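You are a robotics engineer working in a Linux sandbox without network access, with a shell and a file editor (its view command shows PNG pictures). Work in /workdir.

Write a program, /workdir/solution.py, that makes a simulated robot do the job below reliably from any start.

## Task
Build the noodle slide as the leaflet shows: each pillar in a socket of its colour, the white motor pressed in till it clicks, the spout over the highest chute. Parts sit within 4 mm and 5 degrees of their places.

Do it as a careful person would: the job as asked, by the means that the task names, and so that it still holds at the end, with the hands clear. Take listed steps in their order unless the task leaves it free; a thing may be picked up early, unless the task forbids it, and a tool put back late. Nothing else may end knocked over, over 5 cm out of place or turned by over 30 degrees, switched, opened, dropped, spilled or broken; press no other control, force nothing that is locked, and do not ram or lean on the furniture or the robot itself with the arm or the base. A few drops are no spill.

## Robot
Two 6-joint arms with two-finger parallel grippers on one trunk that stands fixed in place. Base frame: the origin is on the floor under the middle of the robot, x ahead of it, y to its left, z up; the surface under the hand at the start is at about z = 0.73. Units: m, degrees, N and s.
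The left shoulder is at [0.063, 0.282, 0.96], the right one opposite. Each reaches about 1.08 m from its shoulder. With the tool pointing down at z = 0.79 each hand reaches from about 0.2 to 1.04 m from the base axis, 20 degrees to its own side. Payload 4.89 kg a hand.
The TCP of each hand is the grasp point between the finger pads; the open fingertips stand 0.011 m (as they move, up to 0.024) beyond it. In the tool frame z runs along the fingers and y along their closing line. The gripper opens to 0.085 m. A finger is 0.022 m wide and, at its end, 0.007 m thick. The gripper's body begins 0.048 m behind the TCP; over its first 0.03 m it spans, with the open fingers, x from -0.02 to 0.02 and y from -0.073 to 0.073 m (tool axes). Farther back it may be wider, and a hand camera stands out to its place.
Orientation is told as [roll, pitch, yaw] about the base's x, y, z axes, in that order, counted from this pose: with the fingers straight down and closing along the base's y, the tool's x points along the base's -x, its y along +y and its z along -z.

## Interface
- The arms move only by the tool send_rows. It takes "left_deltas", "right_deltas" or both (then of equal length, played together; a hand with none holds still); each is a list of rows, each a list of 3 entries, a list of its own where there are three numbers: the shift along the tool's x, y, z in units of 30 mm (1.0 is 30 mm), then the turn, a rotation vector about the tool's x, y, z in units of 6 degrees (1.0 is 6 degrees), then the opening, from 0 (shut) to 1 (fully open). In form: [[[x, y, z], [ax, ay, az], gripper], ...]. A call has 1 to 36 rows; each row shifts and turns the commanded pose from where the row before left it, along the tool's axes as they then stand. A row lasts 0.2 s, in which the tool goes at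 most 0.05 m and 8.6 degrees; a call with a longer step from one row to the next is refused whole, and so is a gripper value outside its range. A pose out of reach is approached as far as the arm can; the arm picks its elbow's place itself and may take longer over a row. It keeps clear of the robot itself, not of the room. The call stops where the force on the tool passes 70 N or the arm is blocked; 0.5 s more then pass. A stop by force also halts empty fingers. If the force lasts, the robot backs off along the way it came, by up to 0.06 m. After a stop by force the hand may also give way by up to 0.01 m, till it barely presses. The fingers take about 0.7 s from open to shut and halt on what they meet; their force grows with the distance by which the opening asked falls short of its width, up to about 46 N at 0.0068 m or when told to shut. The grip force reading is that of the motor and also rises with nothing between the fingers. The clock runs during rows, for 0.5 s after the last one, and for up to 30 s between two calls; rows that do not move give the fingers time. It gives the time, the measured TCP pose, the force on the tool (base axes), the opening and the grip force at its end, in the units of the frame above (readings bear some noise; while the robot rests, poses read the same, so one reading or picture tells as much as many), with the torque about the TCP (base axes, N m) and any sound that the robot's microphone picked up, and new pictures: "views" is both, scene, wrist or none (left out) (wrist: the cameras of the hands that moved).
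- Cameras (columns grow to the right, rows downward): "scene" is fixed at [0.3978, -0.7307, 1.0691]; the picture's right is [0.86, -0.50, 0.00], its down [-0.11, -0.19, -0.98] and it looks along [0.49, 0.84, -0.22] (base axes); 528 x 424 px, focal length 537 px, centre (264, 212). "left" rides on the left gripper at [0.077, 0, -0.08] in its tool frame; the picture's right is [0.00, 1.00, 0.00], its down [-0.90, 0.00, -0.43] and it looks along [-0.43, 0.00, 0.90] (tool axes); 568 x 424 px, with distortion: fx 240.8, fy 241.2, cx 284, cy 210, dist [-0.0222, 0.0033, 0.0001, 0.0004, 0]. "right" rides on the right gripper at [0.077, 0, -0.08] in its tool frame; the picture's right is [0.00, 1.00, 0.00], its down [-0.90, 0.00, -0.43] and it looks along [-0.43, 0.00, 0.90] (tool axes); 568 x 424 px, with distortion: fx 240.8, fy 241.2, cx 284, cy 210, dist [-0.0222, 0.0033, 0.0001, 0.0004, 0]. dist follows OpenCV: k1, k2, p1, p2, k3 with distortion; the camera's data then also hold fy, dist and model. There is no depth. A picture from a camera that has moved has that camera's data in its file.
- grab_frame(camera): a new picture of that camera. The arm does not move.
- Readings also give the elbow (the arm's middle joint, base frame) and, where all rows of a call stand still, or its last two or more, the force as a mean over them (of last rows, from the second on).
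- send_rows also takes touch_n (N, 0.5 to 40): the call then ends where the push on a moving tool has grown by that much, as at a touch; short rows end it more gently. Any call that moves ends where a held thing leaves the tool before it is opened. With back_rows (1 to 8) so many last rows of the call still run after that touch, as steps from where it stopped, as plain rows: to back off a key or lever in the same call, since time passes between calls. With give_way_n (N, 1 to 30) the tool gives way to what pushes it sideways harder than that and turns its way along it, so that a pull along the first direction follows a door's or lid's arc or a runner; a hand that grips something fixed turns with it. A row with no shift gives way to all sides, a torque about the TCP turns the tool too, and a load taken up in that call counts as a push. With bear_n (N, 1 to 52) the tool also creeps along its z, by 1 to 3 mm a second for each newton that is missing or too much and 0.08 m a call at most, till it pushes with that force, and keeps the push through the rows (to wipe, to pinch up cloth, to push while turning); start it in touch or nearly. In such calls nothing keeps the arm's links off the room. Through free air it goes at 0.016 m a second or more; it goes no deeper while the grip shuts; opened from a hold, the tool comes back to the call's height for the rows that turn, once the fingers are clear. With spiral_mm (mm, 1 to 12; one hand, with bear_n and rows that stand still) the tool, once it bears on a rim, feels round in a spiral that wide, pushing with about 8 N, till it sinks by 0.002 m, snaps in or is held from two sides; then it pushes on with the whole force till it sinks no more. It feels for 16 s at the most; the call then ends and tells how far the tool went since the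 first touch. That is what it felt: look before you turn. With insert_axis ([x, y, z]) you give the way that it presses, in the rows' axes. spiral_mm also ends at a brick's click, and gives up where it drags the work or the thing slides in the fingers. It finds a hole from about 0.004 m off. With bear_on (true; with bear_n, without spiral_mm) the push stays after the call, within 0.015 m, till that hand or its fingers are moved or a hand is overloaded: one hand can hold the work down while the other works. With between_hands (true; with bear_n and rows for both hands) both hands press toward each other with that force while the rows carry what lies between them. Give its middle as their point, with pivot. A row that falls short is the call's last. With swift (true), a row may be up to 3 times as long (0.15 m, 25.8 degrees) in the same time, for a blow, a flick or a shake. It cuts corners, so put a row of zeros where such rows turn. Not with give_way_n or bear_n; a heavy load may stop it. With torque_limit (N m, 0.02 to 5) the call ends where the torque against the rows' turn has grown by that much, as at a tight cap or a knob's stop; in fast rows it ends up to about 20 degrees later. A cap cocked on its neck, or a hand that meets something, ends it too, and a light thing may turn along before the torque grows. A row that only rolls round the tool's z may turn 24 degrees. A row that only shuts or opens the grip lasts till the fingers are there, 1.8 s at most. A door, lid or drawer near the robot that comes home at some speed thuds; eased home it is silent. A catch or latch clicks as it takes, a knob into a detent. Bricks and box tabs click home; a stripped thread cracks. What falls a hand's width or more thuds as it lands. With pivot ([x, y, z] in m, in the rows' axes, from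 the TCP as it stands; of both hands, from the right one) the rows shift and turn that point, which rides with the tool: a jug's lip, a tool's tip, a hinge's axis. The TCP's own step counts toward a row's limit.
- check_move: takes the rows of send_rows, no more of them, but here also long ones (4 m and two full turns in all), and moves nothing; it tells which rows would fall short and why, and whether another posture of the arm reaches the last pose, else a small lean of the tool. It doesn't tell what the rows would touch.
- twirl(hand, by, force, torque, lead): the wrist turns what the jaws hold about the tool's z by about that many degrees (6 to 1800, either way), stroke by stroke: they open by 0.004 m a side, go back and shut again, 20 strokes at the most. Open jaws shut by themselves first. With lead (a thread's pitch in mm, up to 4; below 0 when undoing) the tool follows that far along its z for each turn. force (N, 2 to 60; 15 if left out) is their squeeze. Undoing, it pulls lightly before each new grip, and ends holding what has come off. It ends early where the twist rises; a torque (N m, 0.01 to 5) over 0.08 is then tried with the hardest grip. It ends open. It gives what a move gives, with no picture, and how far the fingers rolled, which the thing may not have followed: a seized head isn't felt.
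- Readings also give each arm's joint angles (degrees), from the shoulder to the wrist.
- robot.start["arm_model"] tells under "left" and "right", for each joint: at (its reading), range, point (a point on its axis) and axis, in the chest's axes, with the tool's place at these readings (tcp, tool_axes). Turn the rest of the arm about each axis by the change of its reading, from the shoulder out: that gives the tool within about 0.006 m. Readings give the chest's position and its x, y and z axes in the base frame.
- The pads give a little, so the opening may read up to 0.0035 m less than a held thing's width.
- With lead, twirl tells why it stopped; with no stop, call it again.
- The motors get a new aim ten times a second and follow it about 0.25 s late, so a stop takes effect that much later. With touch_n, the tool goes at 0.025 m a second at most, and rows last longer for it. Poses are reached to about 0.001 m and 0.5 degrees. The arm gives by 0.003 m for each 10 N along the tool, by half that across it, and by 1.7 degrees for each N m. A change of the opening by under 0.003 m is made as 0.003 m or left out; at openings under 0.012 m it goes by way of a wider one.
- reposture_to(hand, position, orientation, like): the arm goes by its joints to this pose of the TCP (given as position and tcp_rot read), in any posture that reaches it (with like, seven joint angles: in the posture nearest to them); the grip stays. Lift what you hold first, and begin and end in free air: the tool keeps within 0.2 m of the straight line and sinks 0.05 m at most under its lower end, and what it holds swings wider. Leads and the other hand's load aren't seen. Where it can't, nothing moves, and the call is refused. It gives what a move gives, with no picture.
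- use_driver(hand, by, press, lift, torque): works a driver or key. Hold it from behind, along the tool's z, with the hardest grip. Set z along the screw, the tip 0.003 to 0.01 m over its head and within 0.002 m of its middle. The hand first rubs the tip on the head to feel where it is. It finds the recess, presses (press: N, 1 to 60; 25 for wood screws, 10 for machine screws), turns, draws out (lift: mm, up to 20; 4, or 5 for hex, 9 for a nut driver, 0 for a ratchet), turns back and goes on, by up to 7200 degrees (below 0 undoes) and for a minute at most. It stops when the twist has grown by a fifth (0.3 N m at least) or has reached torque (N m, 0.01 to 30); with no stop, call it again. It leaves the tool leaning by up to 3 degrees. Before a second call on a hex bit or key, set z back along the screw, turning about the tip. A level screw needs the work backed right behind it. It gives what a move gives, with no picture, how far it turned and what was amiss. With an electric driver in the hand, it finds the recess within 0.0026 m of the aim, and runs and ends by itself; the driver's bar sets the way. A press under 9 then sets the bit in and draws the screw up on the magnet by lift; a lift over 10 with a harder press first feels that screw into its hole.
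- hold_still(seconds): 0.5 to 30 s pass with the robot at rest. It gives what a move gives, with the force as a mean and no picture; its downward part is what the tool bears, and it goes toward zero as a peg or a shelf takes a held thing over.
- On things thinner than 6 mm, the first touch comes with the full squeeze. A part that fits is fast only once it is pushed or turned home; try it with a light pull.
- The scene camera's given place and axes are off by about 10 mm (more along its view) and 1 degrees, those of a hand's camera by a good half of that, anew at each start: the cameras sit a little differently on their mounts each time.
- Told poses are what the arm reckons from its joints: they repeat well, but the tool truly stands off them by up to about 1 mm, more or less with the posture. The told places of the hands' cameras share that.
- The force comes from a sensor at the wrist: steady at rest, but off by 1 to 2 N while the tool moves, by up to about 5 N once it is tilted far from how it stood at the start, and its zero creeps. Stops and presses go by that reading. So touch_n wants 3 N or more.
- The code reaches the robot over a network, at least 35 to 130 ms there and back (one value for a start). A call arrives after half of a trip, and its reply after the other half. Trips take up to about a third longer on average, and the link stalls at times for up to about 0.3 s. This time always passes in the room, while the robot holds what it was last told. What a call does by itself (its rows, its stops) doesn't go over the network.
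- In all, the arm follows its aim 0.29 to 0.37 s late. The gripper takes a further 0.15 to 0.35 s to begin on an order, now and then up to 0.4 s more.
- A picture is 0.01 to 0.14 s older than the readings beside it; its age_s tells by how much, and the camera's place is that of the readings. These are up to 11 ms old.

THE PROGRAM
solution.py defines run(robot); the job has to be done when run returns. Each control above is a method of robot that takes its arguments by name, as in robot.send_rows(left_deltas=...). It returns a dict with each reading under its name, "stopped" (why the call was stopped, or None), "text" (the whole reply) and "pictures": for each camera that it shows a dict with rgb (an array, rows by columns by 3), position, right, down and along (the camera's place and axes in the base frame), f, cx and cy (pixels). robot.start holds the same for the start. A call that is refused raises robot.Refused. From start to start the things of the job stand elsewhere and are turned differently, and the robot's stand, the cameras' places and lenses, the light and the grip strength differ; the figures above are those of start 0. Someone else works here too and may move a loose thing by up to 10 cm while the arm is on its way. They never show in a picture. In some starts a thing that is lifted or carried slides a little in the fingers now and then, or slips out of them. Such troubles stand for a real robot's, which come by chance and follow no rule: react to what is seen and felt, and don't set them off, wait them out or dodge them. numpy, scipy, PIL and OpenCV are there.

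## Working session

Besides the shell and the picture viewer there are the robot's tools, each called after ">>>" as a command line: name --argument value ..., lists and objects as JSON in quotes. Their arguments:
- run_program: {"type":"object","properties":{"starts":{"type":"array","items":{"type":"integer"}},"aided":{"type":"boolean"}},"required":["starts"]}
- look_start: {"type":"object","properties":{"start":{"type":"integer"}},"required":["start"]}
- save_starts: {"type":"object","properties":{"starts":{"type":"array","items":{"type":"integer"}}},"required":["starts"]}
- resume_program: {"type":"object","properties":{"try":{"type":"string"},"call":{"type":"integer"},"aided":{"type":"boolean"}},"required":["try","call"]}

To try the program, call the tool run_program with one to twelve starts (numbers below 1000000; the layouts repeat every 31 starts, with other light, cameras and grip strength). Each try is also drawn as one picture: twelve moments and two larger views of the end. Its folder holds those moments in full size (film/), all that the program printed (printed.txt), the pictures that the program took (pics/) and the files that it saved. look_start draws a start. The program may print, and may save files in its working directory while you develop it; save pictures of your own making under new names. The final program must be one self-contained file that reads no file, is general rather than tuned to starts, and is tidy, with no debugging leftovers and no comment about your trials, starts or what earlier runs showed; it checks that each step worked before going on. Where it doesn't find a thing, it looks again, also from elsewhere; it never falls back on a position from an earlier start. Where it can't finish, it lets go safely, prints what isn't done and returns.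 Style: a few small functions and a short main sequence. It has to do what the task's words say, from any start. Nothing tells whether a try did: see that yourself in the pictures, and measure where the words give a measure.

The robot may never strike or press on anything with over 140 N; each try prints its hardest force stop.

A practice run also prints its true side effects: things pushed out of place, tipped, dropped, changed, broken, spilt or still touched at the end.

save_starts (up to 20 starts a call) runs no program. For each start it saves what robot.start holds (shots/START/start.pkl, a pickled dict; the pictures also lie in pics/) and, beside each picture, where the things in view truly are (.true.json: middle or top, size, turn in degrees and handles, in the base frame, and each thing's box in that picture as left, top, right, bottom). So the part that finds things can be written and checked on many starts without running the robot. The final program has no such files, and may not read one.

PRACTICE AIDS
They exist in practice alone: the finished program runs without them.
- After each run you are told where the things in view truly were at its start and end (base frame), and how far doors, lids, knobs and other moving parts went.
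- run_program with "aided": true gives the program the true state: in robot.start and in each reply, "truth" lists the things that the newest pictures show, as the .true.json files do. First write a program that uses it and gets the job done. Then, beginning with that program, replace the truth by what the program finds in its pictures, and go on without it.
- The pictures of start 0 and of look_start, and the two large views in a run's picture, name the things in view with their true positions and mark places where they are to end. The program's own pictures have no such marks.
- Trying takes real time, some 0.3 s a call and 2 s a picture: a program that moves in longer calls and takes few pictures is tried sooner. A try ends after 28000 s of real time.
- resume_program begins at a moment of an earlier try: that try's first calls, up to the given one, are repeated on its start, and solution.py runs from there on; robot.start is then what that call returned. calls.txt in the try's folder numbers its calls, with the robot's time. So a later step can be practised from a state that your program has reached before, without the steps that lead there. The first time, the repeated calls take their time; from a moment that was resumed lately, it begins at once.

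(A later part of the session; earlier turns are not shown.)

```bash
cd /workdir; cat src/a_geo.py src/b_arm.py src/c_kit.py
```

```text
"""Builds the noodle slide of the leaflet, finding and checking every part with the hand cameras."""
import itertools
from collections import namedtuple

import cv2
import numpy as np
from scipy.sparse.csgraph import dijkstra
from scipy.spatial.transform import Rotation

MM = 0.001
FAR = 9.0
TABLE_Z = 0.73
UP = np.array([0.0, 0.0, 1.0])


class Trouble(Exception):
    """A step did not work out."""


# ---------------------------------------------------------------- frames and solids

def frame(at=(0, 0, 0), turn=(0, 0, 0)):
    """Pose matrix from a place in mm and a rotation vector in degrees; both may be stacks."""
    at, turn = np.broadcast_arrays(np.asarray(at, float), np.asarray(turn, float))
    pose = np.zeros(at.shape[:-1] + (4, 4))
    pose[..., :3, :3] = Rotation.from_rotvec(np.radians(turn).reshape(-1, 3)).as_matrix().reshape(at.shape + (3,))
    pose[..., :3, 3] = at * MM
    pose[..., 3, 3] = 1
    return pose


def spins(count):
    return frame(turn=np.outer(np.arange(count) * 360 / count, UP))


def carried(pose, points):
    return points @ np.swapaxes(pose[..., :3, :3], -1, -2) + pose[..., None, :3, 3]


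def shifted(pose, by):
    pose = pose.copy()
    pose[..., :3, 3] += by
    return pose


def turn_between(a, b):
    """Rotation vector in degrees, in the axes of a, that turns a into b."""
    return np.degrees(Rotation.from_matrix(np.swapaxes(a[..., :3, :3], -1, -2) @ b[..., :3, :3]).as_rotvec())


def length(v):
    return np.linalg.norm(v, axis=-1)


def unit(v):
    return v / (length(v)[..., None] + 1e-12)


def angle(a, b):
    return np.degrees(np.arccos(np.clip((unit(a) * unit(b)).sum(-1), -1, 1)))


Solid = namedtuple("Solid", "pose low high radius bore colour role")  # a box cut by a tube about its z


def box(low, high, colour, pose=np.eye(4), role="body"):
    """Roles: a body takes up room and shows edges, paint only shows edges, filler only takes up room."""
    return Solid(pose, np.array(low) * MM, np.array(high) * MM, FAR, 0.0, colour, role)


def rod(radius, bottom, top, colour, pose=np.eye(4), role="body", bore=0):
    solid = box((-radius, -radius, bottom), (radius, radius, top), colour, pose, role)
    return solid._replace(radius=radius * MM, bore=bore * MM)


def disc(radius, height, colour, pose=np.eye(4)):
    return rod(radius, height - 0.1, height + 0.1, colour, pose, "paint")


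def posed(pose, solids):
    return [solid._replace(pose=pose @ solid.pose) for solid in solids]


def corners(solid):
    """Points whose hull is the solid."""
    if solid.radius < FAR:
        rim = np.clip(solid.radius * RING, solid.low, solid.high)[::2]
        points = [(x, y, z) for x, y, _ in rim for z in (solid.low[2], solid.high[2])]
    else:
        points = list(itertools.product(*zip(solid.low, solid.high)))
    return carried(solid.pose, np.array(points))


def distance(points, solids, up_to=0.12):
    """How far each point is from the nearest of the solids, as far as that is under the given length."""
    flat = points.reshape(-1, 3)
    nearest, low, high = np.full(len(flat), up_to ** 2), flat.min(0) - up_to, flat.max(0) + up_to
    order = np.argsort(flat[:, 2])
    x, y, z = flat[order].T.copy()
    for solid in solids:
        middle = solid.pose[:3] @ np.append((solid.low + solid.high) / 2, 1)
        extent = abs(solid.pose[:3, :3]) @ (solid.high - solid.low) / 2
        if solid.role != "paint" and (middle - extent < high).all() and (middle + extent > low).all():
            count = np.searchsorted(z, middle[2] + extent[2] + up_to)
            near = np.flatnonzero((abs(x[:count] - middle[0]) < extent[0] + up_to) & (abs(y[:count] - middle[1]) < extent[1] + up_to))
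            local = solid.pose[:3, :3].T @ (np.stack([x[near], y[near], z[near]]) - solid.pose[:3, 3:])
            out = np.maximum(np.maximum(solid.low[:, None] - local, local - solid.high[:, None]), 0) ** 2
            beyond = np.maximum(np.sqrt(local[0] ** 2 + local[1] ** 2) - solid.radius, 0) ** 2
            nearest[order[near]] = np.minimum(nearest[order[near]], np.maximum(out[0] + out[1], beyond) + out[2])
    return np.sqrt(nearest).reshape(points.shape[:-1])


def clearance(centres, radii, solids, up_to=0.04):
    """For each set of spheres, the least gap to the solids."""
    gaps = np.full(len(centres), up_to)
    for group in (radii < 0.011, radii >= 0.011):
        if group.any() and len(centres):
            apart = distance(centres[:, group], solids, up_to + radii[group].max())
            gaps = np.minimum(gaps, (apart - radii[group]).min(1))
    return gaps


def cast(origin, rays, solids):
    """Range and index of the first solid that each ray meets (FAR where it meets none)."""
    poses, low, high, radius, bore = (np.array([solid[i] for solid in solids]) for i in range(5))
    toward = carried(poses, (low + high)[:, None] / 2)[:, 0] - origin
    grazing = np.sqrt(np.maximum(length(toward) ** 2 - length(high - low) ** 2 / 4, 0))
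    which, ray = np.nonzero(toward @ rays.T >= np.where(grazing > 0, grazing, -FAR)[:, None])
    start = ((origin - poses[:, None, :3, 3]) @ poses[:, :3, :3])[which, 0]
    way = np.einsum("ni,nij->nj", rays[ray], poses[which, :3, :3]) + 1e-12
    a, b = (low[which] - start) / way, (high[which] - start) / way
    square = (way[:, :2] ** 2).sum(1)
    middle = -(way[:, :2] * start[:, :2]).sum(1) / square
    half, hollow = (np.sqrt(np.maximum(middle ** 2 - ((start[:, :2] ** 2).sum(1) - r[which] ** 2) / square, 0)) for r in (radius, bore))
    enter = np.maximum(np.minimum(a, b).max(1), middle - half)
    enter = np.where(abs(enter - middle) < hollow, middle + hollow, enter)
    leave = np.minimum(np.maximum(a, b).min(1), middle + half)
    ranges = np.full((len(solids), len(rays)), FAR)
    ranges[which, ray] = np.where((enter < leave) & (enter > 0), enter, FAR)
    return ranges.min(0), ranges.argmin(0)


def beads(start, end, radius, spacing=None):
    """Spheres (x, y, z, radius) in a row."""
    start, end = np.array(start, float), np.array(end, float)
    count = int(np.ceil(length(end - start) / (spacing or 1.2 * radius))) + 1
    return np.c_[np.linspace(start, end, count), np.full(count, radius)]


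RING = spins(32)[:, :3, 0]

# ---------------------------------------------------------------- the arm's geometry

UPPER_ARM, FOREARM, ELBOW_SIDE, WRIST_SIDE, WRIST_LINK, TOOL_LENGTH = 0.425, 0.392, 0.007, 0.134, 0.1, 0.242
JOINT_LOW = np.radians([-60, -40, 10, -115, 22, -170])
JOINT_HIGH = np.radians([75, 105, 150, 65, 158, 170])
FULL_OPENING = 0.085
CAMERA_MOUNT = frame((77, 0, -80), (0, -25.5, 0)) @ frame(turn=(0, 0, 90))
TOOL_DOWN = frame(turn=(0, 180, 0))


def fingertip(opening):
    """How far the fingertips stand beyond the TCP."""
    return np.sqrt(0.0575 ** 2 - (opening / 2 - 0.0057) ** 2) - 0.033


def hand_hull(opening):
    """Spheres that fill the gripper with its camera, in the tool frame."""
    half, tip, share = opening / 2 / MM, fingertip(opening) / MM, opening / FULL_OPENING
    crank = (57 + 6 * share, -64 - 23 * share)
    rows = [beads((x, half + 4, tip - 3.5), (x, half + 4, tip - 35), 5, 8) for x in (-7.5, 0, 7.5)]
    rows.append(beads((0, half + 6, tip - 14), (0, half + 8, tip - 34), 7))
    for x in (-1, 1):
        rows += [beads((6 * x, half + 11, tip - 39), (7 * x, half + 25, tip - 51), 7.5),
                 beads((8 * x, half + 26, tip - 58), (8 * x, *crank), 7.5),
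                 beads((13 * x, half + 7.5, tip - 45), (13 * x, 20, -70), 7.5)]
    rows += [beads((0, 0, -82), (0, 40, -82), 20), beads((-22, 16, -103), (22, 16, -103), 16, 44)]
    finger = np.vstack(rows)
    body = [beads((0, 0, -125), (0, 0, -285), 44, 40), beads((-40, 0, -83), (-40, 0, -106), 21),
            beads((75, 0, -92), (75, 0, -92), 25), beads((48, 0, -104), (48, 0, -104), 12)]
    return np.vstack([finger, finger * (1, -1, 1, 1), *body]) * MM


class Arm:
    """Kinematics on the elbow-up branch. Joints: pan, shoulder, elbow, wrist pitch, wrist bend, roll."""

    def __init__(self, side, start):
        self.side = side
        self.base = np.add(start["chest position"], start["arm_model"][side]["point"][0])
        self.mirror = np.array([1, -1 if side == "left" else 1, 1])

    @staticmethod
    def plane(pan):
        zero = np.zeros_like(pan)
        return np.stack([np.cos(pan), np.sin(pan), zero], -1), np.stack([-np.sin(pan), np.cos(pan), zero], -1)

    def joints(self, tool):
        """Joint angles for tool poses, with the elbow stretched where a pose is out of reach."""
        x_axis, z_axis = tool[..., :3, 0] * self.mirror, tool[..., :3, 2] * self.mirror
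        wrist = (tool[..., :3, 3] - self.base) * self.mirror - TOOL_LENGTH * z_axis
        pan = np.arctan2(wrist[..., 1], wrist[..., 0]) - np.arcsin(np.minimum(WRIST_SIDE / length(wrist[..., :2]), 1))
        ahead, inward = self.plane(pan)
        link = unit(np.cross(z_axis, inward))
        wrist = wrist - WRIST_LINK * link
        out, up = (wrist * ahead).sum(-1), wrist[..., 2]
        elbow = np.arccos(np.clip((out ** 2 + up ** 2 - UPPER_ARM ** 2 - FOREARM ** 2) / (2 * UPPER_ARM * FOREARM), -1, 1))
        shoulder = np.arctan2(out, up) - np.arctan2(FOREARM * np.sin(elbow), UPPER_ARM + FOREARM * np.cos(elbow))
        pitch = np.arctan2(-link[..., 2], (link * ahead).sum(-1))
        bend = np.radians(angle(z_axis, inward))
        roll = np.arctan2((x_axis * np.cross(link, z_axis)).sum(-1), -(x_axis * link).sum(-1))
        return np.stack([pan, shoulder, elbow, pitch, bend, roll], -1)

    @staticmethod
    def allowed(joints):
        return ((joints > JOINT_LOW) & (joints < JOINT_HIGH)).all(-1)

    def chain(self, joints):
        """Tool poses and the spheres that fill forearm and wrist."""
        pan, shoulder, elbow, pitch, bend, roll = (joints[..., i, None] for i in range(6))
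        ahead, inward = self.plane(pan[..., 0])
        joint = ELBOW_SIDE * inward + UPPER_ARM * (np.sin(shoulder) * ahead + np.cos(shoulder) * UP)
        first = joint + FOREARM * (np.sin(shoulder + elbow) * ahead + np.cos(shoulder + elbow) * UP)
        second = first + (WRIST_SIDE - ELBOW_SIDE) * inward
        link = np.cos(pitch) * ahead - np.sin(pitch) * UP
        z_axis = np.cos(bend) * inward + np.sin(bend) * np.cross(inward, link)
        x_axis = np.sin(roll) * np.cross(link, z_axis) - np.cos(roll) * link
        tool = np.zeros(joints.shape[:-1] + (4, 4))
        tool[..., :3, 0], tool[..., :3, 2] = x_axis * self.mirror, z_axis * self.mirror
        tool[..., :3, 1] = np.cross(tool[..., :3, 2], tool[..., :3, 0])
        tool[..., :3, 3] = (second + WRIST_LINK * link + TOOL_LENGTH * z_axis) * self.mirror + self.base
        tool[..., 3, 3] = 1
        links = ([joint + share * (first - joint) for share in np.linspace(0, 1, 9)]
                 + [first + step * inward for step in (-0.02, 0.045, 0.09)]
                 + [second + step * link for step in (-0.02, 0.02, 0.06)])
        return tool, np.stack(links, -2) * self.mirror + self.base


LINK_RADII = np.array([0.07, 0.06] + [0.048] * 7 + [0.05] * 6)



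# ---------------------------------------------------------------- the kit (sizes in mm)

PILLAR_LENGTH = {"red": 50, "yellow": 97, "white": 144, "blue": 191, "black": 240}
SOCKETS = {"red": [(-55, -30), (-55, 40)], "yellow": [(-10, -85), (60, -85)], "white": [(115, -40), (115, 30)],
           "blue": [(70, 85), (0, 85)], "black": [(30, 0)]}
FLOW = {"red": 90, "yellow": 180, "white": -90, "blue": 0}
MOTOR_RING, BASKET_RING, TUB_FLOOR = (-118, 85), (-55, 93), 12
RACK_TOP, CHUTE_RACK_TOP = 29, 22
RACK_HOLES = ([(x, y, 12.2) for x in (0, -152) for y in (-90, -30, 30, 90)]
              + [(-76, 90, 12.2), (-76, 30, 6), (-76, -90, 6), (-228, -90, 6), (-228, 90, 6)])
CHUTE_HOLES = [(x, y, 6) for x in (-105, -35, 35, 105) for y in (-35, 35)]
TILTS = (0, 7, 15, 22, 30, 38, 45, 60)
GRIP = np.dtype([("pose", float, (4, 4)), ("width", float), ("fee", float)])  # the tool on a part, and how poor that is
TROUGH = frame((-17, 0, 40.6), (0, 95, 0))


class Thing:
    """A rigid thing made of solids. Its pose is None while it has not been found; it moves with its carrier.

    rests are the ways in which it may stand on the table or in a rack, falls those in which it may lie after a fall;
    leeway is how far from those it may be turned about the vertical."""

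    def __init__(self, name, shape, rests=(np.eye(4),), falls=(), round_=False, leeway=180):
        self.name, self.shape, self.round = name, shape, round_
        self.rests, self.falls, self.leeway = list(rests), list(falls), leeway
        self.carrier = self.local = None
        lines = [line for solid in shape if solid.role != "filler" for line in creases(solid)]
        self.points, self.tangents = (np.vstack(column) for column in zip(*lines))
        self.middle = (self.points.min(0) + self.points.max(0)) / 2
        self.size = length(self.points - self.middle).max()
        self.swatches = swatches(shape, self.middle, self.size)

    @property
    def pose(self):
        if self.carrier is None:
            return self.local
        return None if self.carrier.pose is None else self.carrier.pose @ self.local

    @pose.setter
    def pose(self, pose):
        if pose is None:
            self.carrier = None
        self.local = pose if self.carrier is None else np.linalg.inv(self.carrier.pose) @ pose

    def ride(self, carrier):
        pose, self.carrier = self.pose, carrier
        self.pose = pose

    @property
    def centre(self):
        return carried(self.pose, self.middle)[0]

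    @property
    def solids(self):
        return [] if self.pose is None else posed(self.pose, self.shape)

    def outline(self, eye):
        """Points and tangents of its creases and of the contours that its rods show to the eye."""
        lines = [(self.points, self.tangents)]
        for solid in self.shape:
            local = (eye - solid.pose[:3, 3]) @ solid.pose[:3, :3]
            if solid.role == "body" and 1.2 * solid.radius < length(local[:2]):
                for bearing in np.arctan2(local[1], local[0]) + np.array([-1, 1]) * np.arccos(solid.radius / length(local[:2])):
                    x, y = solid.radius * np.cos(bearing), solid.radius * np.sin(bearing)
                    if x >= solid.low[0]:
                        lines.append(stroke(solid.pose, (x, y, solid.low[2]), (x, y, solid.high[2])))
        return (np.vstack(column) for column in zip(*lines))


class Part(Thing):
    """A thing to be built in: how deep it goes into its seat, how to grip it and how hard.

    foot is the radius of the hole that it fits, parks are the ways in which it may be set down on the table."""

    def __init__(self, name, shape, depth, grips, squeeze=FULL_OPENING, foot=None, parks=(np.eye(4),), **ways):
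        super().__init__(name, shape, **ways)
        self.depth, self.squeeze, self.foot, self.parks = depth * MM, squeeze, foot, parks
        self.hull = np.vstack([skin(solid) for solid in shape if solid.role != "paint"])
        grips = np.array(grips, GRIP)
        fitting = np.ones(len(grips), bool)
        for width, (slack, back) in itertools.product(set(grips["width"]), ((0.006, 0), (0.018, 0), (0.018, 0.015), (0.018, 0.03))):
            hull = hand_hull(width + slack) - (0, 0, back, 0)
            fitting &= (grips["width"] != width) | (clearance(carried(grips["pose"], hull[:, :3]), hull[:, 3], shape, 0.005) > 0.001)
        self.grips = grips[fitting]


def grips_about(anchor, width, tilts, insets, spins_=(0,), fee=0):
    """Grips whose fingers lean about the closing line and reach past the anchor (a pose) by the insets."""
    return [(anchor @ frame(turn=(0, 0, spin)) @ frame(turn=(0, side * tilt, 0)) @ TOOL_DOWN @ frame((0, 0, inset - fingertip(width * MM) / MM)),
             width * MM, fee + (tilt / 35) ** 2 + (side * tilt >= 45) + (max(insets) - inset) / 8)
            for spin in spins_ for tilt in tilts for side in ((-1, 1) if tilt else (1,)) for inset in insets]


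def skin(solid):
    """Small spheres all over a rod."""
    ring = np.clip(solid.radius * RING[::4], solid.low, solid.high) * (1, 1, 0)
    heights = np.linspace(solid.low[2], solid.high[2], int(np.ceil((solid.high[2] - solid.low[2]) / 0.025)) + 1)
    points = carried(solid.pose, np.vstack([ring + z * UP for z in heights]))
    return np.c_[points, np.full(len(points), MM)]


def stroke(pose, start, end):
    start, end = carried(pose, np.array([start, end]))
    count = int(np.clip(length(end - start) / 0.005, 1, 16))
    return start + np.outer((np.arange(count) + 0.5) / count, end - start), np.tile(unit(end - start), (count, 1))


def creases(solid):
    spans = [(low, high) if high - low > 0.0005 else (high,) for low, high in zip(solid.low, solid.high)]
    if solid.radius < FAR:
        ring = RING[::1 if solid.radius > 0.015 else 2]
        ring = ring[ring[:, 0] * solid.radius >= solid.low[0] - 1e-6]
        circles = [(solid.radius, z) for z in spans[2]] + [(solid.bore, solid.high[2])] * (solid.bore > 0)
        return [(carried(solid.pose, ring * radius + z * UP), np.cross(UP, ring) @ solid.pose[:3, :3].T) for radius, z in circles]
    pairs = itertools.combinations(itertools.product(*spans), 2)
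    return [stroke(solid.pose, a, b) for a, b in pairs if np.count_nonzero(np.subtract(a, b)) == 1]


def swatches(shape, middle, size):
    """Points spread over the surface of a shape: for each colour, the points and the ways from which they show."""
    dice = np.random.default_rng(0)
    hulls = [corners(solid) for solid in shape]
    aims = np.vstack([dice.dirichlet(np.full(len(hull), 0.1), 12) @ hull for hull in hulls])
    found = {}
    for way in unit(dice.normal(size=(40, 3))):
        eye = middle + (0.3 + size) * way
        rays = unit(aims + dice.normal(0, 0.001, aims.shape) - eye)
        for ray, reach, index in zip(rays, *cast(eye, rays, shape)):
            if reach < FAR and shape[index].colour not in ("any", "board"):
                found.setdefault(shape[index].colour, []).append((eye + reach * ray, way))
    return {colour: dice.permutation(np.array(rows))[:240] for colour, rows in found.items()}


def lying(height, tilt=90, spin=0):
    return frame((0, 0, height), (0, tilt, 0)) @ frame(turn=(0, 0, spin))


def make_tub():
    shape = [box((-150, -130, 0), (150, 130, TUB_FLOOR), "board", role="filler")]
    for side in (-1, 1):
        shape += [box((-4, -138, 0), (4, 138, 36), "any", frame((154 * side, 0, 0))),
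                  box((-158, -4, 0), (158, 4, 36), "any", frame((0, 134 * side, 0)))]
    rings = [(place, 17.2, 12.3, 32, colour) for colour, places in SOCKETS.items() for place in places]
    for place, outer, inner, top, colour in rings + [(MOTOR_RING, 27, 23.3, 18.5, "any"), (BASKET_RING, 30.5, 25.7, 14, "any")]:
        shape.append(rod(outer, TUB_FLOOR, top, colour, frame((*place, 0)), bore=inner))
    return Thing("tub", shape)


def make_leaflet():
    lean = frame(turn=(0, 29.5, 0))
    shape = [box((0, -212, 0), (0.2, 212, 304), "any", lean), box((2, -200, 0), (60, 200, 290), "any", lean, "filler"),
             box((-0.1, -212, 0), (0, 212, 100), "paper", lean, "filler"), box((-25, -237, -1), (15, 237, 0), "wood", role="filler")]
    return Thing("leaflet", shape, leeway=45)


def make_rack(name, low, high, holes):
    """A board with holes (x, y, radius)."""
    rack = Thing(name, [box(low, high, "board")] + [disc(radius, high[2], "any", frame((x, y, 0))) for x, y, radius in holes])
    rack.holes = [((x, y, high[2]), radius) for x, y, radius in holes]
    return rack


def make_pillar(colour):
    top = PILLAR_LENGTH[colour]
    shape = [rod(11.8, 0, top, "green"), rod(12, top - 18, top - 4, colour),
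             rod(11.7, top - 1, top + 0.05, "cream", role="filler"), disc(6.1, top - 0.6, "any")]
    shape += [rod(12, node - 1.7, node + 2.4, "any", role="paint") for node in range(50, top - 25, 55)]
    grips = grips_about(frame((0, 0, top - 11)), 24, TILTS, (4, 10, 16))
    return Part(colour + " pillar", shape, 20, grips, foot=12.2, rests=[frame((0, 0, 2.5))], falls=[lying(12)], round_=True)


def make_riser():
    shape = [rod(14, 0, 100, "white"), rod(5.8, -22, 0, "white"), rod(13.9, 99, 100.05, "any", role="filler"), disc(6, 100, "any")]
    grips = grips_about(frame((0, 0, 88)), 28, TILTS, (4, 10, 16))
    return Part("riser", shape, 22, grips, foot=6, parks=[lying(14)], rests=[frame((0, 0, RACK_TOP))], falls=[lying(14)], round_=True)


def make_motor():
    shape = [rod(23, 0, 48, "white"), rod(20.3, 48, 50, "white"), disc(6, 50, "any")]
    grips = grips_about(frame((0, 0, 37)), 46, TILTS, (4, 9, 14))
    return Part("motor", shape, 8, grips, falls=[lying(23), lying(50, 180)], round_=True)


def make_basket():
    shape = [disc(25, 0.5, "any"), rod(24.9, 0, 20, "brown", role="filler"), rod(26.8, 20, 39.8, "brown", role="filler"),
             rod(29, 39.8, 40, "rim", bore=25.7)]
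    grips = grips_about(frame((0, 0, 37)), 58, TILTS, (7, 11, 15))
    return Part("basket", shape, 4, grips, squeeze=0.004, falls=[lying(25, 84), lying(40, 180)], round_=True)


def trough(radius, start, end, colour, role, bore=0):
    """The lower half of a rod along a chute."""
    return rod(radius, start, end, colour, TROUGH, role, bore)._replace(low=np.array([0, -radius, start]) * MM)


def make_chute():
    shape = [trough(21, -95, 95, "cream", "body", 17.3), trough(17.3, -95, -92, "cream", "filler"),
             trough(21.1, -94.9, 94.9, "green", "filler", 21), box((-0.2, -17, -95), (0, 17, -91.5), "rim", TROUGH, "paint")]
    for side in (-1, 1):
        shape += [box((-0.2, 19.2 * side - 1.8, -95), (0, 19.2 * side + 1.8, 95), "rim", TROUGH, "paint"),
                  rod(9, 0, 17, "green", frame((35 * side, 0, 0))), rod(5.8, -15, 0, "any", frame((35 * side, 0, 0)))]
    grips = [grip for along in (-45, 0, 45) for roll in (-18, -9, 0, 9, 18) for grip in
             grips_about(frame((along - 14, 0, 40 - 0.087 * along), (roll, 0, 0)), 42, (0, 15, 30, 45), (10, 15), (0, 180),
                         abs(along) / 25 + (roll / 10) ** 2)]
    return Part("chute", shape, 15, grips, parks=[], rests=[frame((0, 0, CHUTE_RACK_TOP))])


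def make_spout():
    shape = [rod(14, 0, 36, "white"), rod(5.8, -22, 0, "white"),
             rod(4.5, 12, 62, "white", frame((0, 0, 25), (0, 90, 0))), rod(4.5, 10, 25, "white", frame((62, 0, 0)))]
    grips = grips_about(frame((0, 0, 24)), 28, (0, 15, 30, 45), (8, 14), (0, 180))
    grips += grips_about(frame((0, 0, 24)), 28, (0, 15, 30, 45), (8, 14), (-155, -25, 25, 155), 1.2)
    for tilt, height, inset in ((40, -3, -3.5), (50, 1.5, 0), (60, 4.2, 1.5), (75, 6.3, 6), (90, 7, 9), (90, 7, 4), (110, 6, 6), (130, 6, 5)):
        grips += grips_about(frame((0, 0, height)), 28, [tilt], [inset], (-98, -82, 82, 98))
        grips += grips_about(frame((0, 0, height)), 28, [tilt], [inset], (-112, -68, 68, 112), 2)
    for side in (-1, 1):
        grips += grips_about(frame((2, 0, 7), (90 * side, 0, 0)), 58, (0, 15, 30), [7], (0, 180), 8)
    sides = [lying(14, 90, 82), lying(14, 90, -82)]
    return Part("spout", shape, 22, grips, foot=6, parks=sides, rests=[frame((0, 0, RACK_TOP))] + sides)


def make_dish():
    shape = [rod(27.5, 5.5, 21.5, "red"), rod(16, 0, 5.5, "red", role="filler"), rod(5.5, -15, 0, "any"), disc(24.5, 21.5, "green")]
    rests = [lying(15, 41), frame((0, 0, 15)), frame((0, 0, RACK_TOP))]
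    grips = grips_about(frame((0, 0, 14)), 56, TILTS, (6, 12))
    return Part("dish", shape, 15, grips, foot=6, parks=rests[:1], rests=rests, falls=[lying(22, 180)], round_=True)


def make_kit():
    """The things by kind, in the order in which they are easiest to tell apart."""
    pillars = {colour: [make_pillar(colour) for _ in SOCKETS[colour]] for colour in ("black", "blue", "white", "yellow")}
    return {"tub": [make_tub()], "leaflet": [make_leaflet()], **pillars, "dish": [make_dish()],
            "red": [make_pillar("red"), make_pillar("red")], "chute": [make_chute() for _ in FLOW],
            "riser": [make_riser(), make_riser()], "motor": [make_motor()], "basket": [make_basket()], "spout": [make_spout()]}
```

```bash
cd /workdir; cat src/d_view.py src/e_find.py
```

```text
# ---------------------------------------------------------------- pictures and fitting shapes to them

TONE_AXES = np.float32([[1, -1, 0], [0, 1, -1], [1 / 3, 1 / 3, 1 / 3]]).T
COLOURS = {  # mean and spread of log(red / green), log(green / blue) and log brightness, less those of the table
    "wood": ((0.02, 0.04, -0.2), (0.11, 0.18, 0.7)),
    "cream": ((-0.18, -0.12, 0.3), (0.06, 0.12, 0.45)), "white": ((-0.19, -0.33, 0.2), (0.08, 0.13, 0.5)),
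    "green": ((-0.42, 0.55, -0.5), (0.17, 0.35, 0.7)), "red": ((0.75, 0, -0.6), (0.25, 0.35, 0.7)),
    "blue": ((-0.55, -0.9, -0.35), (0.2, 0.27, 0.7)), "yellow": ((0, 1.1, -0.3), (0.13, 0.45, 0.7)),
    "black": ((-0.14, -0.25, -1.1), (0.12, 0.2, 0.45))}
TABLE_SPOTS = np.mgrid[0.6:1.05:0.015, -0.45:0.55:0.015, TABLE_Z:TABLE_Z + 0.01].reshape(3, -1).T
SURVEY_VIEWS = 9
GRAIN = 0.04


class View:
    """A picture of a hand camera, freed of distortion, with the hand's own fingers masked."""

    def __init__(self, picture, hand):
        self.hand, self.tool = hand, hand.pose
        self.focal = np.array([picture["f"], picture["fy"]])
        self.centre = np.array([picture["cx"], picture["cy"]]) - 0.5
        self.lens = np.vstack([np.c_[np.diag(self.focal), self.centre], UP])
        self.rgb = cv2.GaussianBlur(cv2.undistort(picture["rgb"], self.lens, np.array(picture["dist"])), (0, 0), 0.5)
        self.open = self.unhidden(hand_hull(hand.width))
        self.colours, self.grain = self.classify(), self.directions()

    def unhidden(self, hull):
        """Marks the pixels that look past the hand."""
        height, width = self.rgb.shape[:2]
        pixels = np.mgrid[1.5:width:4, 1.5:height:4].T
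        rays = unit(np.dstack([(pixels - self.centre) / self.focal, np.ones(pixels.shape[:2])]))
        hull = hull[hull[:, 0] < 0.04]
        centres = carried(np.linalg.inv(self.hand.mount), hull[:, :3])
        hidden = (rays @ centres.T > np.sqrt(length(centres) ** 2 - (hull[:, 3] + 0.0015) ** 2)).any(-1)
        return np.pad(cv2.resize(np.uint8(~hidden), (width, height))[4:-4, 4:-4], 4)

    def classify(self):
        """For each colour of the kit, how likely each pixel shows it, judged against the wood of the table."""
        tones = np.log(self.rgb + np.float32(6)) @ TONE_AXES
        table = self.sample(self.open, self.project(TABLE_SPOTS)[0]) > 0
        self.hand.tints.append(self.sample(tones, self.project(TABLE_SPOTS[table])[0]))
        tones[..., :2] -= np.median(np.vstack(self.hand.tints[:SURVEY_VIEWS]), 0)[:2]
        light = np.where(self.open, tones[..., 2], np.median(tones[self.open > 0, 2]))
        light = cv2.medianBlur((40 * light[::4, ::4]).astype(np.uint8), 41)
        tones[..., 2] -= cv2.resize(light, self.open.shape[::-1]) / np.float32(40)
        odds = {name: np.exp(-0.5 * (((tones - np.float32(mean)) / np.float32(spread)) ** 2) @ np.ones(3, np.float32))
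                for name, (mean, spread) in COLOURS.items()}
        total = sum(odds.values()) + 0.02
        shares = {name: value / total for name, value in odds.items()}
        smooth = cv2.GaussianBlur(tones[..., 2], (0, 0), 0.8)
        shares["rim"] = cv2.blur(np.minimum(cv2.morphologyEx(smooth, cv2.MORPH_GRADIENT, np.ones((3, 3))) / 0.3, 1) ** 2, (3, 3))
        shares["paper"] = shares["white"] + shares["cream"]
        shares["brown"] = (shares["wood"] + shares["black"]) * np.clip(-tones[..., 2] / 0.5, 0, 1)
        return {name: (255 * share).astype(np.uint8) for name, share in shares.items()}

    def directions(self):
        """Cosine and sine of twice the direction across each pixel's edge, scaled down where that is faint."""
        tones = cv2.GaussianBlur(np.log(self.rgb + np.float32(10)) @ TONE_AXES, (0, 0), 0.7)
        dx, dy = (cv2.Sobel(tones, -1, *order, scale=1 / 8) for order in ((1, 0), (0, 1)))
        xx, yy, xy = ((a * b) @ np.ones(3, np.float32) for a, b in ((dx, dx), (dy, dy), (dx, dy)))
        return (np.dstack([xx - yy, 2 * xy]) * (127 * self.open / (xx + yy + GRAIN ** 2))[..., None]).astype(np.int8)

    @property
    def camera(self):
        return self.tool @ self.hand.mount

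    def project(self, points):
        camera = self.camera
        local = (points - camera[:3, 3]) @ camera[:3, :3]
        depth = np.maximum(local[..., 2], 1e-3)
        return local[..., :2] / depth[..., None] * self.focal + self.centre, depth

    @staticmethod
    def sample(image, pixels):
        column, row = (np.clip(pixels[..., i] + 0.5, 0, image.shape[1 - i] - 1).astype(int) for i in (0, 1))
        return image[row, column]

    def edges(self, thing, solids, anywhere=False):
        """Points and tangents, in the thing's frame, of its unhidden edges: those in the picture, or anywhere."""
        eye = self.camera[:3, 3]
        points, tangents = thing.outline(carried(np.linalg.inv(thing.pose), eye)[0])
        rays = carried(thing.pose, points) - eye
        inside = (self.sample(self.open, self.project(rays + eye)[0]) > 0) | anywhere
        points, tangents, rays = points[inside], tangents[inside], rays[inside]
        aside = 0.0004 * unit(np.cross(rays, tangents @ thing.pose[:3, :3].T))
        free = np.maximum(*(cast(eye, unit(rays + step), solids)[0] for step in (aside, -aside))) > length(rays) - 0.0012
        return points[free], tangents[free]

    def contrast(self, pixels, normals, reach):
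        """Steps along the normals, and the change of colour at each."""
        steps = np.arange(-reach - 1, reach + 1.1, 0.5)
        across = pixels[:, None] + steps[:, None] * normals[:, None]
        spots = (across + np.array([-1.0, 0.0, 1.0])[:, None, None, None] * (normals[:, None, ::-1] * (1, -1))).astype(np.float32)
        profile = sum(cv2.remap(self.rgb, spot, None, cv2.INTER_LINEAR, borderMode=cv2.BORDER_REPLICATE) / 3 for spot in spots) + 10
        change = (profile[:, 2:] - profile[:, :-2]) / profile.mean(1, keepdims=True)
        return steps[1:-1], length(change - 0.5 * change.mean(2, keepdims=True))

    def match(self, points, tangents, reach):
        """For edge points: how far the picture's edge lies off (px), how sure that is, and px per m of shift."""
        pixels = self.project(points)[0]
        normals = unit(self.project(points + 1e-4 * tangents)[0] - pixels)[:, ::-1] * (1, -1)
        pull = np.stack([((self.project(points + 1e-5 * axis)[0] - pixels) * normals).sum(1) for axis in np.eye(3)], 1) / 1e-5
        steps, change = self.contrast(pixels, normals, reach)
        peaks = (change[:, 1:-1] >= change[:, 2:]) & (change[:, 1:-1] > change[:, :-2])
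        likely = common_shift(normals, change, reach) if reach > 3 else 0
        merit = peaks * np.sqrt(change[:, 1:-1]) * np.exp(-1.4 * ((steps[1:-1] - likely) / min(reach, 3)) ** 2)
        best = merit.argmax(1) + 1
        before, at, after = (change[np.arange(len(best)), best + k] for k in (-1, 0, 1))
        off = steps[best] + np.clip(0.25 * (before - after) / np.minimum(before - 2 * at + after, -1e-9), -0.5, 0.5)
        return off, peaks.any(1) * np.clip((at - 0.02) / 0.06, 0, 1), pull


def common_shift(normals, change, reach):
    """The shift in the picture that suits all edge points best, told along their normals."""
    shifts = np.mgrid[-reach:reach + 1, -reach:reach + 1].reshape(2, -1).T
    shifts = shifts[length(shifts) <= reach]
    along = normals @ shifts.T
    votes = np.take_along_axis(np.minimum(change, 0.2), np.rint(2 * (along + reach + 0.5)).astype(int), 1).sum(0)
    return along[:, [np.argmax(votes * np.exp(-0.15 * (length(shifts) / reach) ** 2))]]


def levers(pose, points, pull):
    """How edges move in the picture per mm of shift and per degree of turn about the axes of a pose."""
    points, pull = (points - pose[:3, 3]) @ pose[:3, :3], pull @ pose[:3, :3]
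    return np.c_[pull * MM, np.radians(np.cross(points, pull))]


def robust_step(slopes, misses, trust, doubt, moved, scale):
    """The change of parameters that best explains the misses, given their doubt and how far they have moved."""
    step, prior = np.zeros(len(doubt)), (EDGE_NOISE / doubt) ** 2
    for _ in range(6):
        weighted = slopes.T * trust / (1 + ((misses - slopes @ step) / scale) ** 2)
        step = np.linalg.solve(weighted @ slopes + np.diag(prior), weighted @ misses - prior * moved)
    return step


EDGE_NOISE = 1.0
MOUNT_DOUBT = (6, 6, 6, 0.8, 0.8, 0.8)


def fit(thing, views, others, doubt, reaches=(5, 3, 2, 2), pivot=np.eye(4), hand=None):
    """Moves a thing about a pivot in it, and a hand's camera if given, till its edges match the pictures.

    Returns the share of its edges that the pictures bear out."""
    doubt = np.array(tuple(doubt) + (MOUNT_DOUBT if hand else ()), float) + 1e-3
    moved = np.zeros(len(doubt))
    for index, reach in enumerate(reaches):
        if index % 2 == 0:
            sights = [(view, *view.edges(thing, others + thing.solids)) for view in views]
        terms = []
        for view, points, tangents in sights:
            if len(points):
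                points = carried(thing.pose, points)
                off, trust, pull = view.match(points, tangents @ thing.pose[:3, :3].T, reach)
                slopes = np.c_[levers(thing.pose @ pivot, points, pull), -levers(view.camera, points, pull)]
                terms.append((slopes[:, :len(doubt)], off, trust))
        if not terms:
            return 0.0
        slopes, off, trust = (np.concatenate(column) for column in zip(*terms))
        step = robust_step(slopes, off, trust, doubt, moved, 0.25 * min(reach, 6))
        moved += step
        thing.pose = thing.pose @ pivot @ frame(step[:3], step[3:6]) @ np.linalg.inv(pivot)
        if hand:
            hand.mount = hand.mount @ frame(step[6:9], step[9:])
    return (trust * np.exp(-((off - slopes @ step) / 0.9) ** 2)).sum() / (len(off) + 10)


# ---------------------------------------------------------------- finding things

CELL, MAP_CORNER, MAP_SHAPE, MAP_RIM = 0.004, np.array([0.35, -0.75]), (225, 400), 70
RESTING_DOUBT = (8, 8, 1, 0.5, 0.5, 6)


def solids_of(things, *but):
    return [solid for thing in things if thing not in but for solid in thing.solids]


def agreement(thing, views, others):
    """How well the pictures show the thing's colours where they should; 0 to 1, or None if it is not in sight."""
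    if not thing.swatches:
        return 1.0
    solids = thing.solids + others
    points = carried(thing.pose, np.vstack([rows[:60, 0] for rows in thing.swatches.values()]))
    seen = {colour: [] for colour in thing.swatches}
    for view in views:
        eye, pixels = view.camera[:3, 3], view.project(points)[0]
        reach, index = cast(eye, unit(points - eye), solids)
        shown = (reach < FAR) & (index < len(thing.shape)) & (view.sample(view.open, pixels) > 0)
        colours = np.array([solid.colour for solid in solids])[index]
        for colour in seen:
            seen[colour] += list(view.sample(view.colours[colour], pixels[shown & (colours == colour)]) / 255)
    shares = [np.mean(values) + 0.01 for values in seen.values() if len(values) > 4]
    return np.exp(np.mean(np.log(shares))) if shares else None


class ColourMap:
    """Level slices of space, telling how well the pictures agree on a colour there that no known thing explains."""

    def __init__(self, views, known):
        self.views, self.slices = views, {}
        hulls = [corners(solid) for solid in known if solid.role != "paint" and solid.colour not in ("wood", "board")]
        self.free = [view.open.copy() for view in views]
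        for view, free in zip(views, self.free):
            for hull in hulls:
                pixels, depth = view.project(hull)
                if depth.min() > 0.02:
                    outline = cv2.convexHull(np.rint(pixels).astype(np.int32))
                    cv2.polylines(cv2.fillConvexPoly(free, outline, 0), [outline], True, 0, 2)

    def slice(self, colour, level):
        if (colour, level) not in self.slices:
            total, count = np.zeros(MAP_SHAPE, np.float32), np.full(MAP_SHAPE, 1.5, np.float32)
            plane = np.array([[0, CELL, MAP_CORNER[0]], [CELL, 0, MAP_CORNER[1]], [0, 0, level * CELL], [0, 0, 1]])
            for view, free in zip(self.views, self.free):
                warp = view.lens @ np.linalg.inv(view.camera)[:3] @ plane
                ahead = np.add.outer(np.arange(MAP_SHAPE[0]) * warp[2, 1], np.arange(MAP_SHAPE[1]) * warp[2, 0]) + warp[2, 2] > 0.05
                seen, value = (cv2.warpPerspective(image, warp, MAP_SHAPE[::-1], flags=cv2.WARP_INVERSE_MAP)
                               for image in (free, view.colours[colour]))
                count += seen * ahead
                total += seen * ahead * value
            self.slices[colour, level] = np.pad(total / count / 255, MAP_RIM)
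        return self.slices[colour, level]

    def likeness(self, thing, pose):
        """For each cell, how much it looks as if the thing, turned and raised as in the pose, had its middle there."""
        factors = []
        for colour, rows in thing.swatches.items():
            points = carried(pose, rows[rows[:, 1] @ pose[2, :3] > 0.6, 0][:24]) - carried(pose, thing.middle) * (1, 1, 0)
            if len(points) > 2:
                cells = np.rint(points / CELL).astype(int) + (MAP_RIM, MAP_RIM, 0)
                factors.append(sum(self.slice(colour, z)[x:x + MAP_SHAPE[0], y:y + MAP_SHAPE[1]] for x, y, z in cells) / len(cells))
        score = np.prod(factors, 0) ** (1 / len(factors))
        return score - 0.7 * cv2.blur(score, (int(1.5 * thing.size / CELL) | 1,) * 2)

    def candidates(self, thing, rests, count):
        """The likeliest poses of the thing, best first."""
        found = []
        for rest in rests:
            upright = thing.round and abs(rest[2, 2]) > 0.99
            turns = spins(1 if upright else int(np.clip(thing.size / 0.002, 16, 60)))
            for pose in turns[angle(turns[:, :3, 0], RING[0]) <= thing.leeway] @ shifted(rest, TABLE_Z * UP):
                score = self.likeness(thing, pose)
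                peaks = np.argwhere((score == cv2.dilate(score, np.ones((7, 7)))) & (score > max(0.02, 0.4 * score.max())))
                for cell in peaks[np.argsort(-score[tuple(peaks.T)])[:count]]:
                    shift = MAP_CORNER + cell * CELL - carried(pose, thing.middle)[0, :2]
                    found.append((score[tuple(cell)], shifted(pose, (*shift, 0))))
        return [pose for _, pose in sorted(found, key=lambda pair: -pair[0])]


def settle(thing, views, others, doubt, reaches=(6, 4, 2, 2)):
    """Fits the thing about its middle, in the base's axes. Returns how well edges and colours bear it out."""
    pivot = np.eye(4)
    pivot[:3, :3], pivot[:3, 3] = thing.pose[:3, :3].T, thing.middle
    support = fit(thing, views, others, doubt, reaches, pivot)
    return support * np.sqrt(agreement(thing, views, others) or 0)


def scan(thing, views, others, poses, shifts):
    """Moves the thing to that pose, with that shift, at which its edges suit the pictures best."""
    scores = np.zeros((len(poses), len(shifts)))
    for view in views:
        points, tangents = (rows[::len(rows) // 120 + 1] for rows in view.edges(thing, others + thing.solids, anywhere=True))
        for pose, score in zip(poses, scores):
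            placed = carried(pose, points)
            along = view.project(carried(pose, points + MM * tangents))[0] - view.project(placed)[0]
            doubled = 2 * np.arctan2(along[:, 1], along[:, 0])
            grain = view.sample(view.grain, view.project(placed + shifts[:, None])[0])
            score -= grain[..., 0] @ np.cos(doubled) + grain[..., 1] @ np.sin(doubled)
    best, shift = np.unravel_index(scores.argmax(), scores.shape)
    thing.pose = shifted(poses[best], shifts[shift])


def nudge(thing, views, others):
    """Slides and turns the thing a little on the table, to where its edges suit the pictures best."""
    steps = [0] if thing.round and thing.pose[2, 2] > 0.99 else np.arange(-4, 5) * np.degrees(0.003 / thing.size)
    poses = shifted(frame(turn=np.outer(steps, UP)) @ shifted(thing.pose, -thing.centre), thing.centre)
    scan(thing, views, others, poses, np.mgrid[-20:21:2, -20:21:2, :1].reshape(3, -1).T * MM)


def facing(views, point, count):
    """The views that show a point best."""
    def merit(view):
        pixel, depth = view.project(point)
        return (0.1 + view.sample(view.open, pixel)) / depth / (1 + (length(pixel - view.centre) / 250) ** 4)
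    return sorted(views, key=merit, reverse=True)[:count]


def search(things, views, others, rests, tries=8, least=0.17, doubt=RESTING_DOUBT):
    """Looks all over the pictures for things of one kind, and gives a pose to each one that it finds."""
    for thing in things:
        known = others + solids_of(things)
        tried, best = [], (least, None)
        for pose in ColourMap(views, known).candidates(thing, rests, tries):
            marks = carried(pose, thing.middle + thing.size * np.array([0 * UP, UP, (not thing.round, 0, 0)]))
            if distance(marks[0], known) < 0.004 or any(length(marks - old).max() < 0.01 + 0.2 * thing.size for old in tried):
                continue
            tried.append(marks)
            thing.pose = pose
            nudge(thing, facing(views, thing.centre, 6), known)
            merit = settle(thing, facing(views, thing.centre, 6), known, doubt)
            if merit > best[0] and distance(thing.centre, known) > 0.004:
                best = merit, thing.pose
            if len(tried) == tries:
                break
        thing.merit, thing.pose = best
        if thing.pose is None:
            return


def find_rack(rack, feet, views, others):
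    """Puts the rack where most of its holes lie under the feet of the parts and its edges show best."""
    holes, options = np.array([place for place, _ in rack.holes]) * (MM, MM, 0), {}
    for (a, b), (p, q) in itertools.product(itertools.combinations(feet, 2), itertools.permutations(holes, 2)):
        if abs(length((b - a)[:2]) - length(q - p)) < 0.005:
            pose = frame(turn=np.degrees(np.arctan2(*(b - a)[1::-1]) - np.arctan2(*(q - p)[1::-1])) * UP)
            pose = shifted(pose, ((a + b) / 2 - carried(pose, (p + q) / 2)[0]) * (1, 1, 0) + TABLE_Z * UP)
            misses = length((carried(pose, holes)[:, None] - feet)[..., :2])
            key = tuple(np.where(misses.min(0) < 0.008, misses.argmin(0), -1))
            options[key] = min(options.get(key, (np.inf,)), (np.minimum(misses.min(0), 0.008).sum(), pose), key=lambda pair: pair[0])
    best = FOUND, None
    for _, pose in sorted(options.values(), key=lambda pair: pair[0])[:6]:
        rack.pose = pose
        merit = settle(rack, facing(views, rack.centre, 8), others, (4, 4, 1, 0.1, 0.1, 2))
        best = max(best, (merit, rack.pose), key=lambda pair: pair[0])
    rack.merit, rack.pose = best


FOUND = 0.17
```

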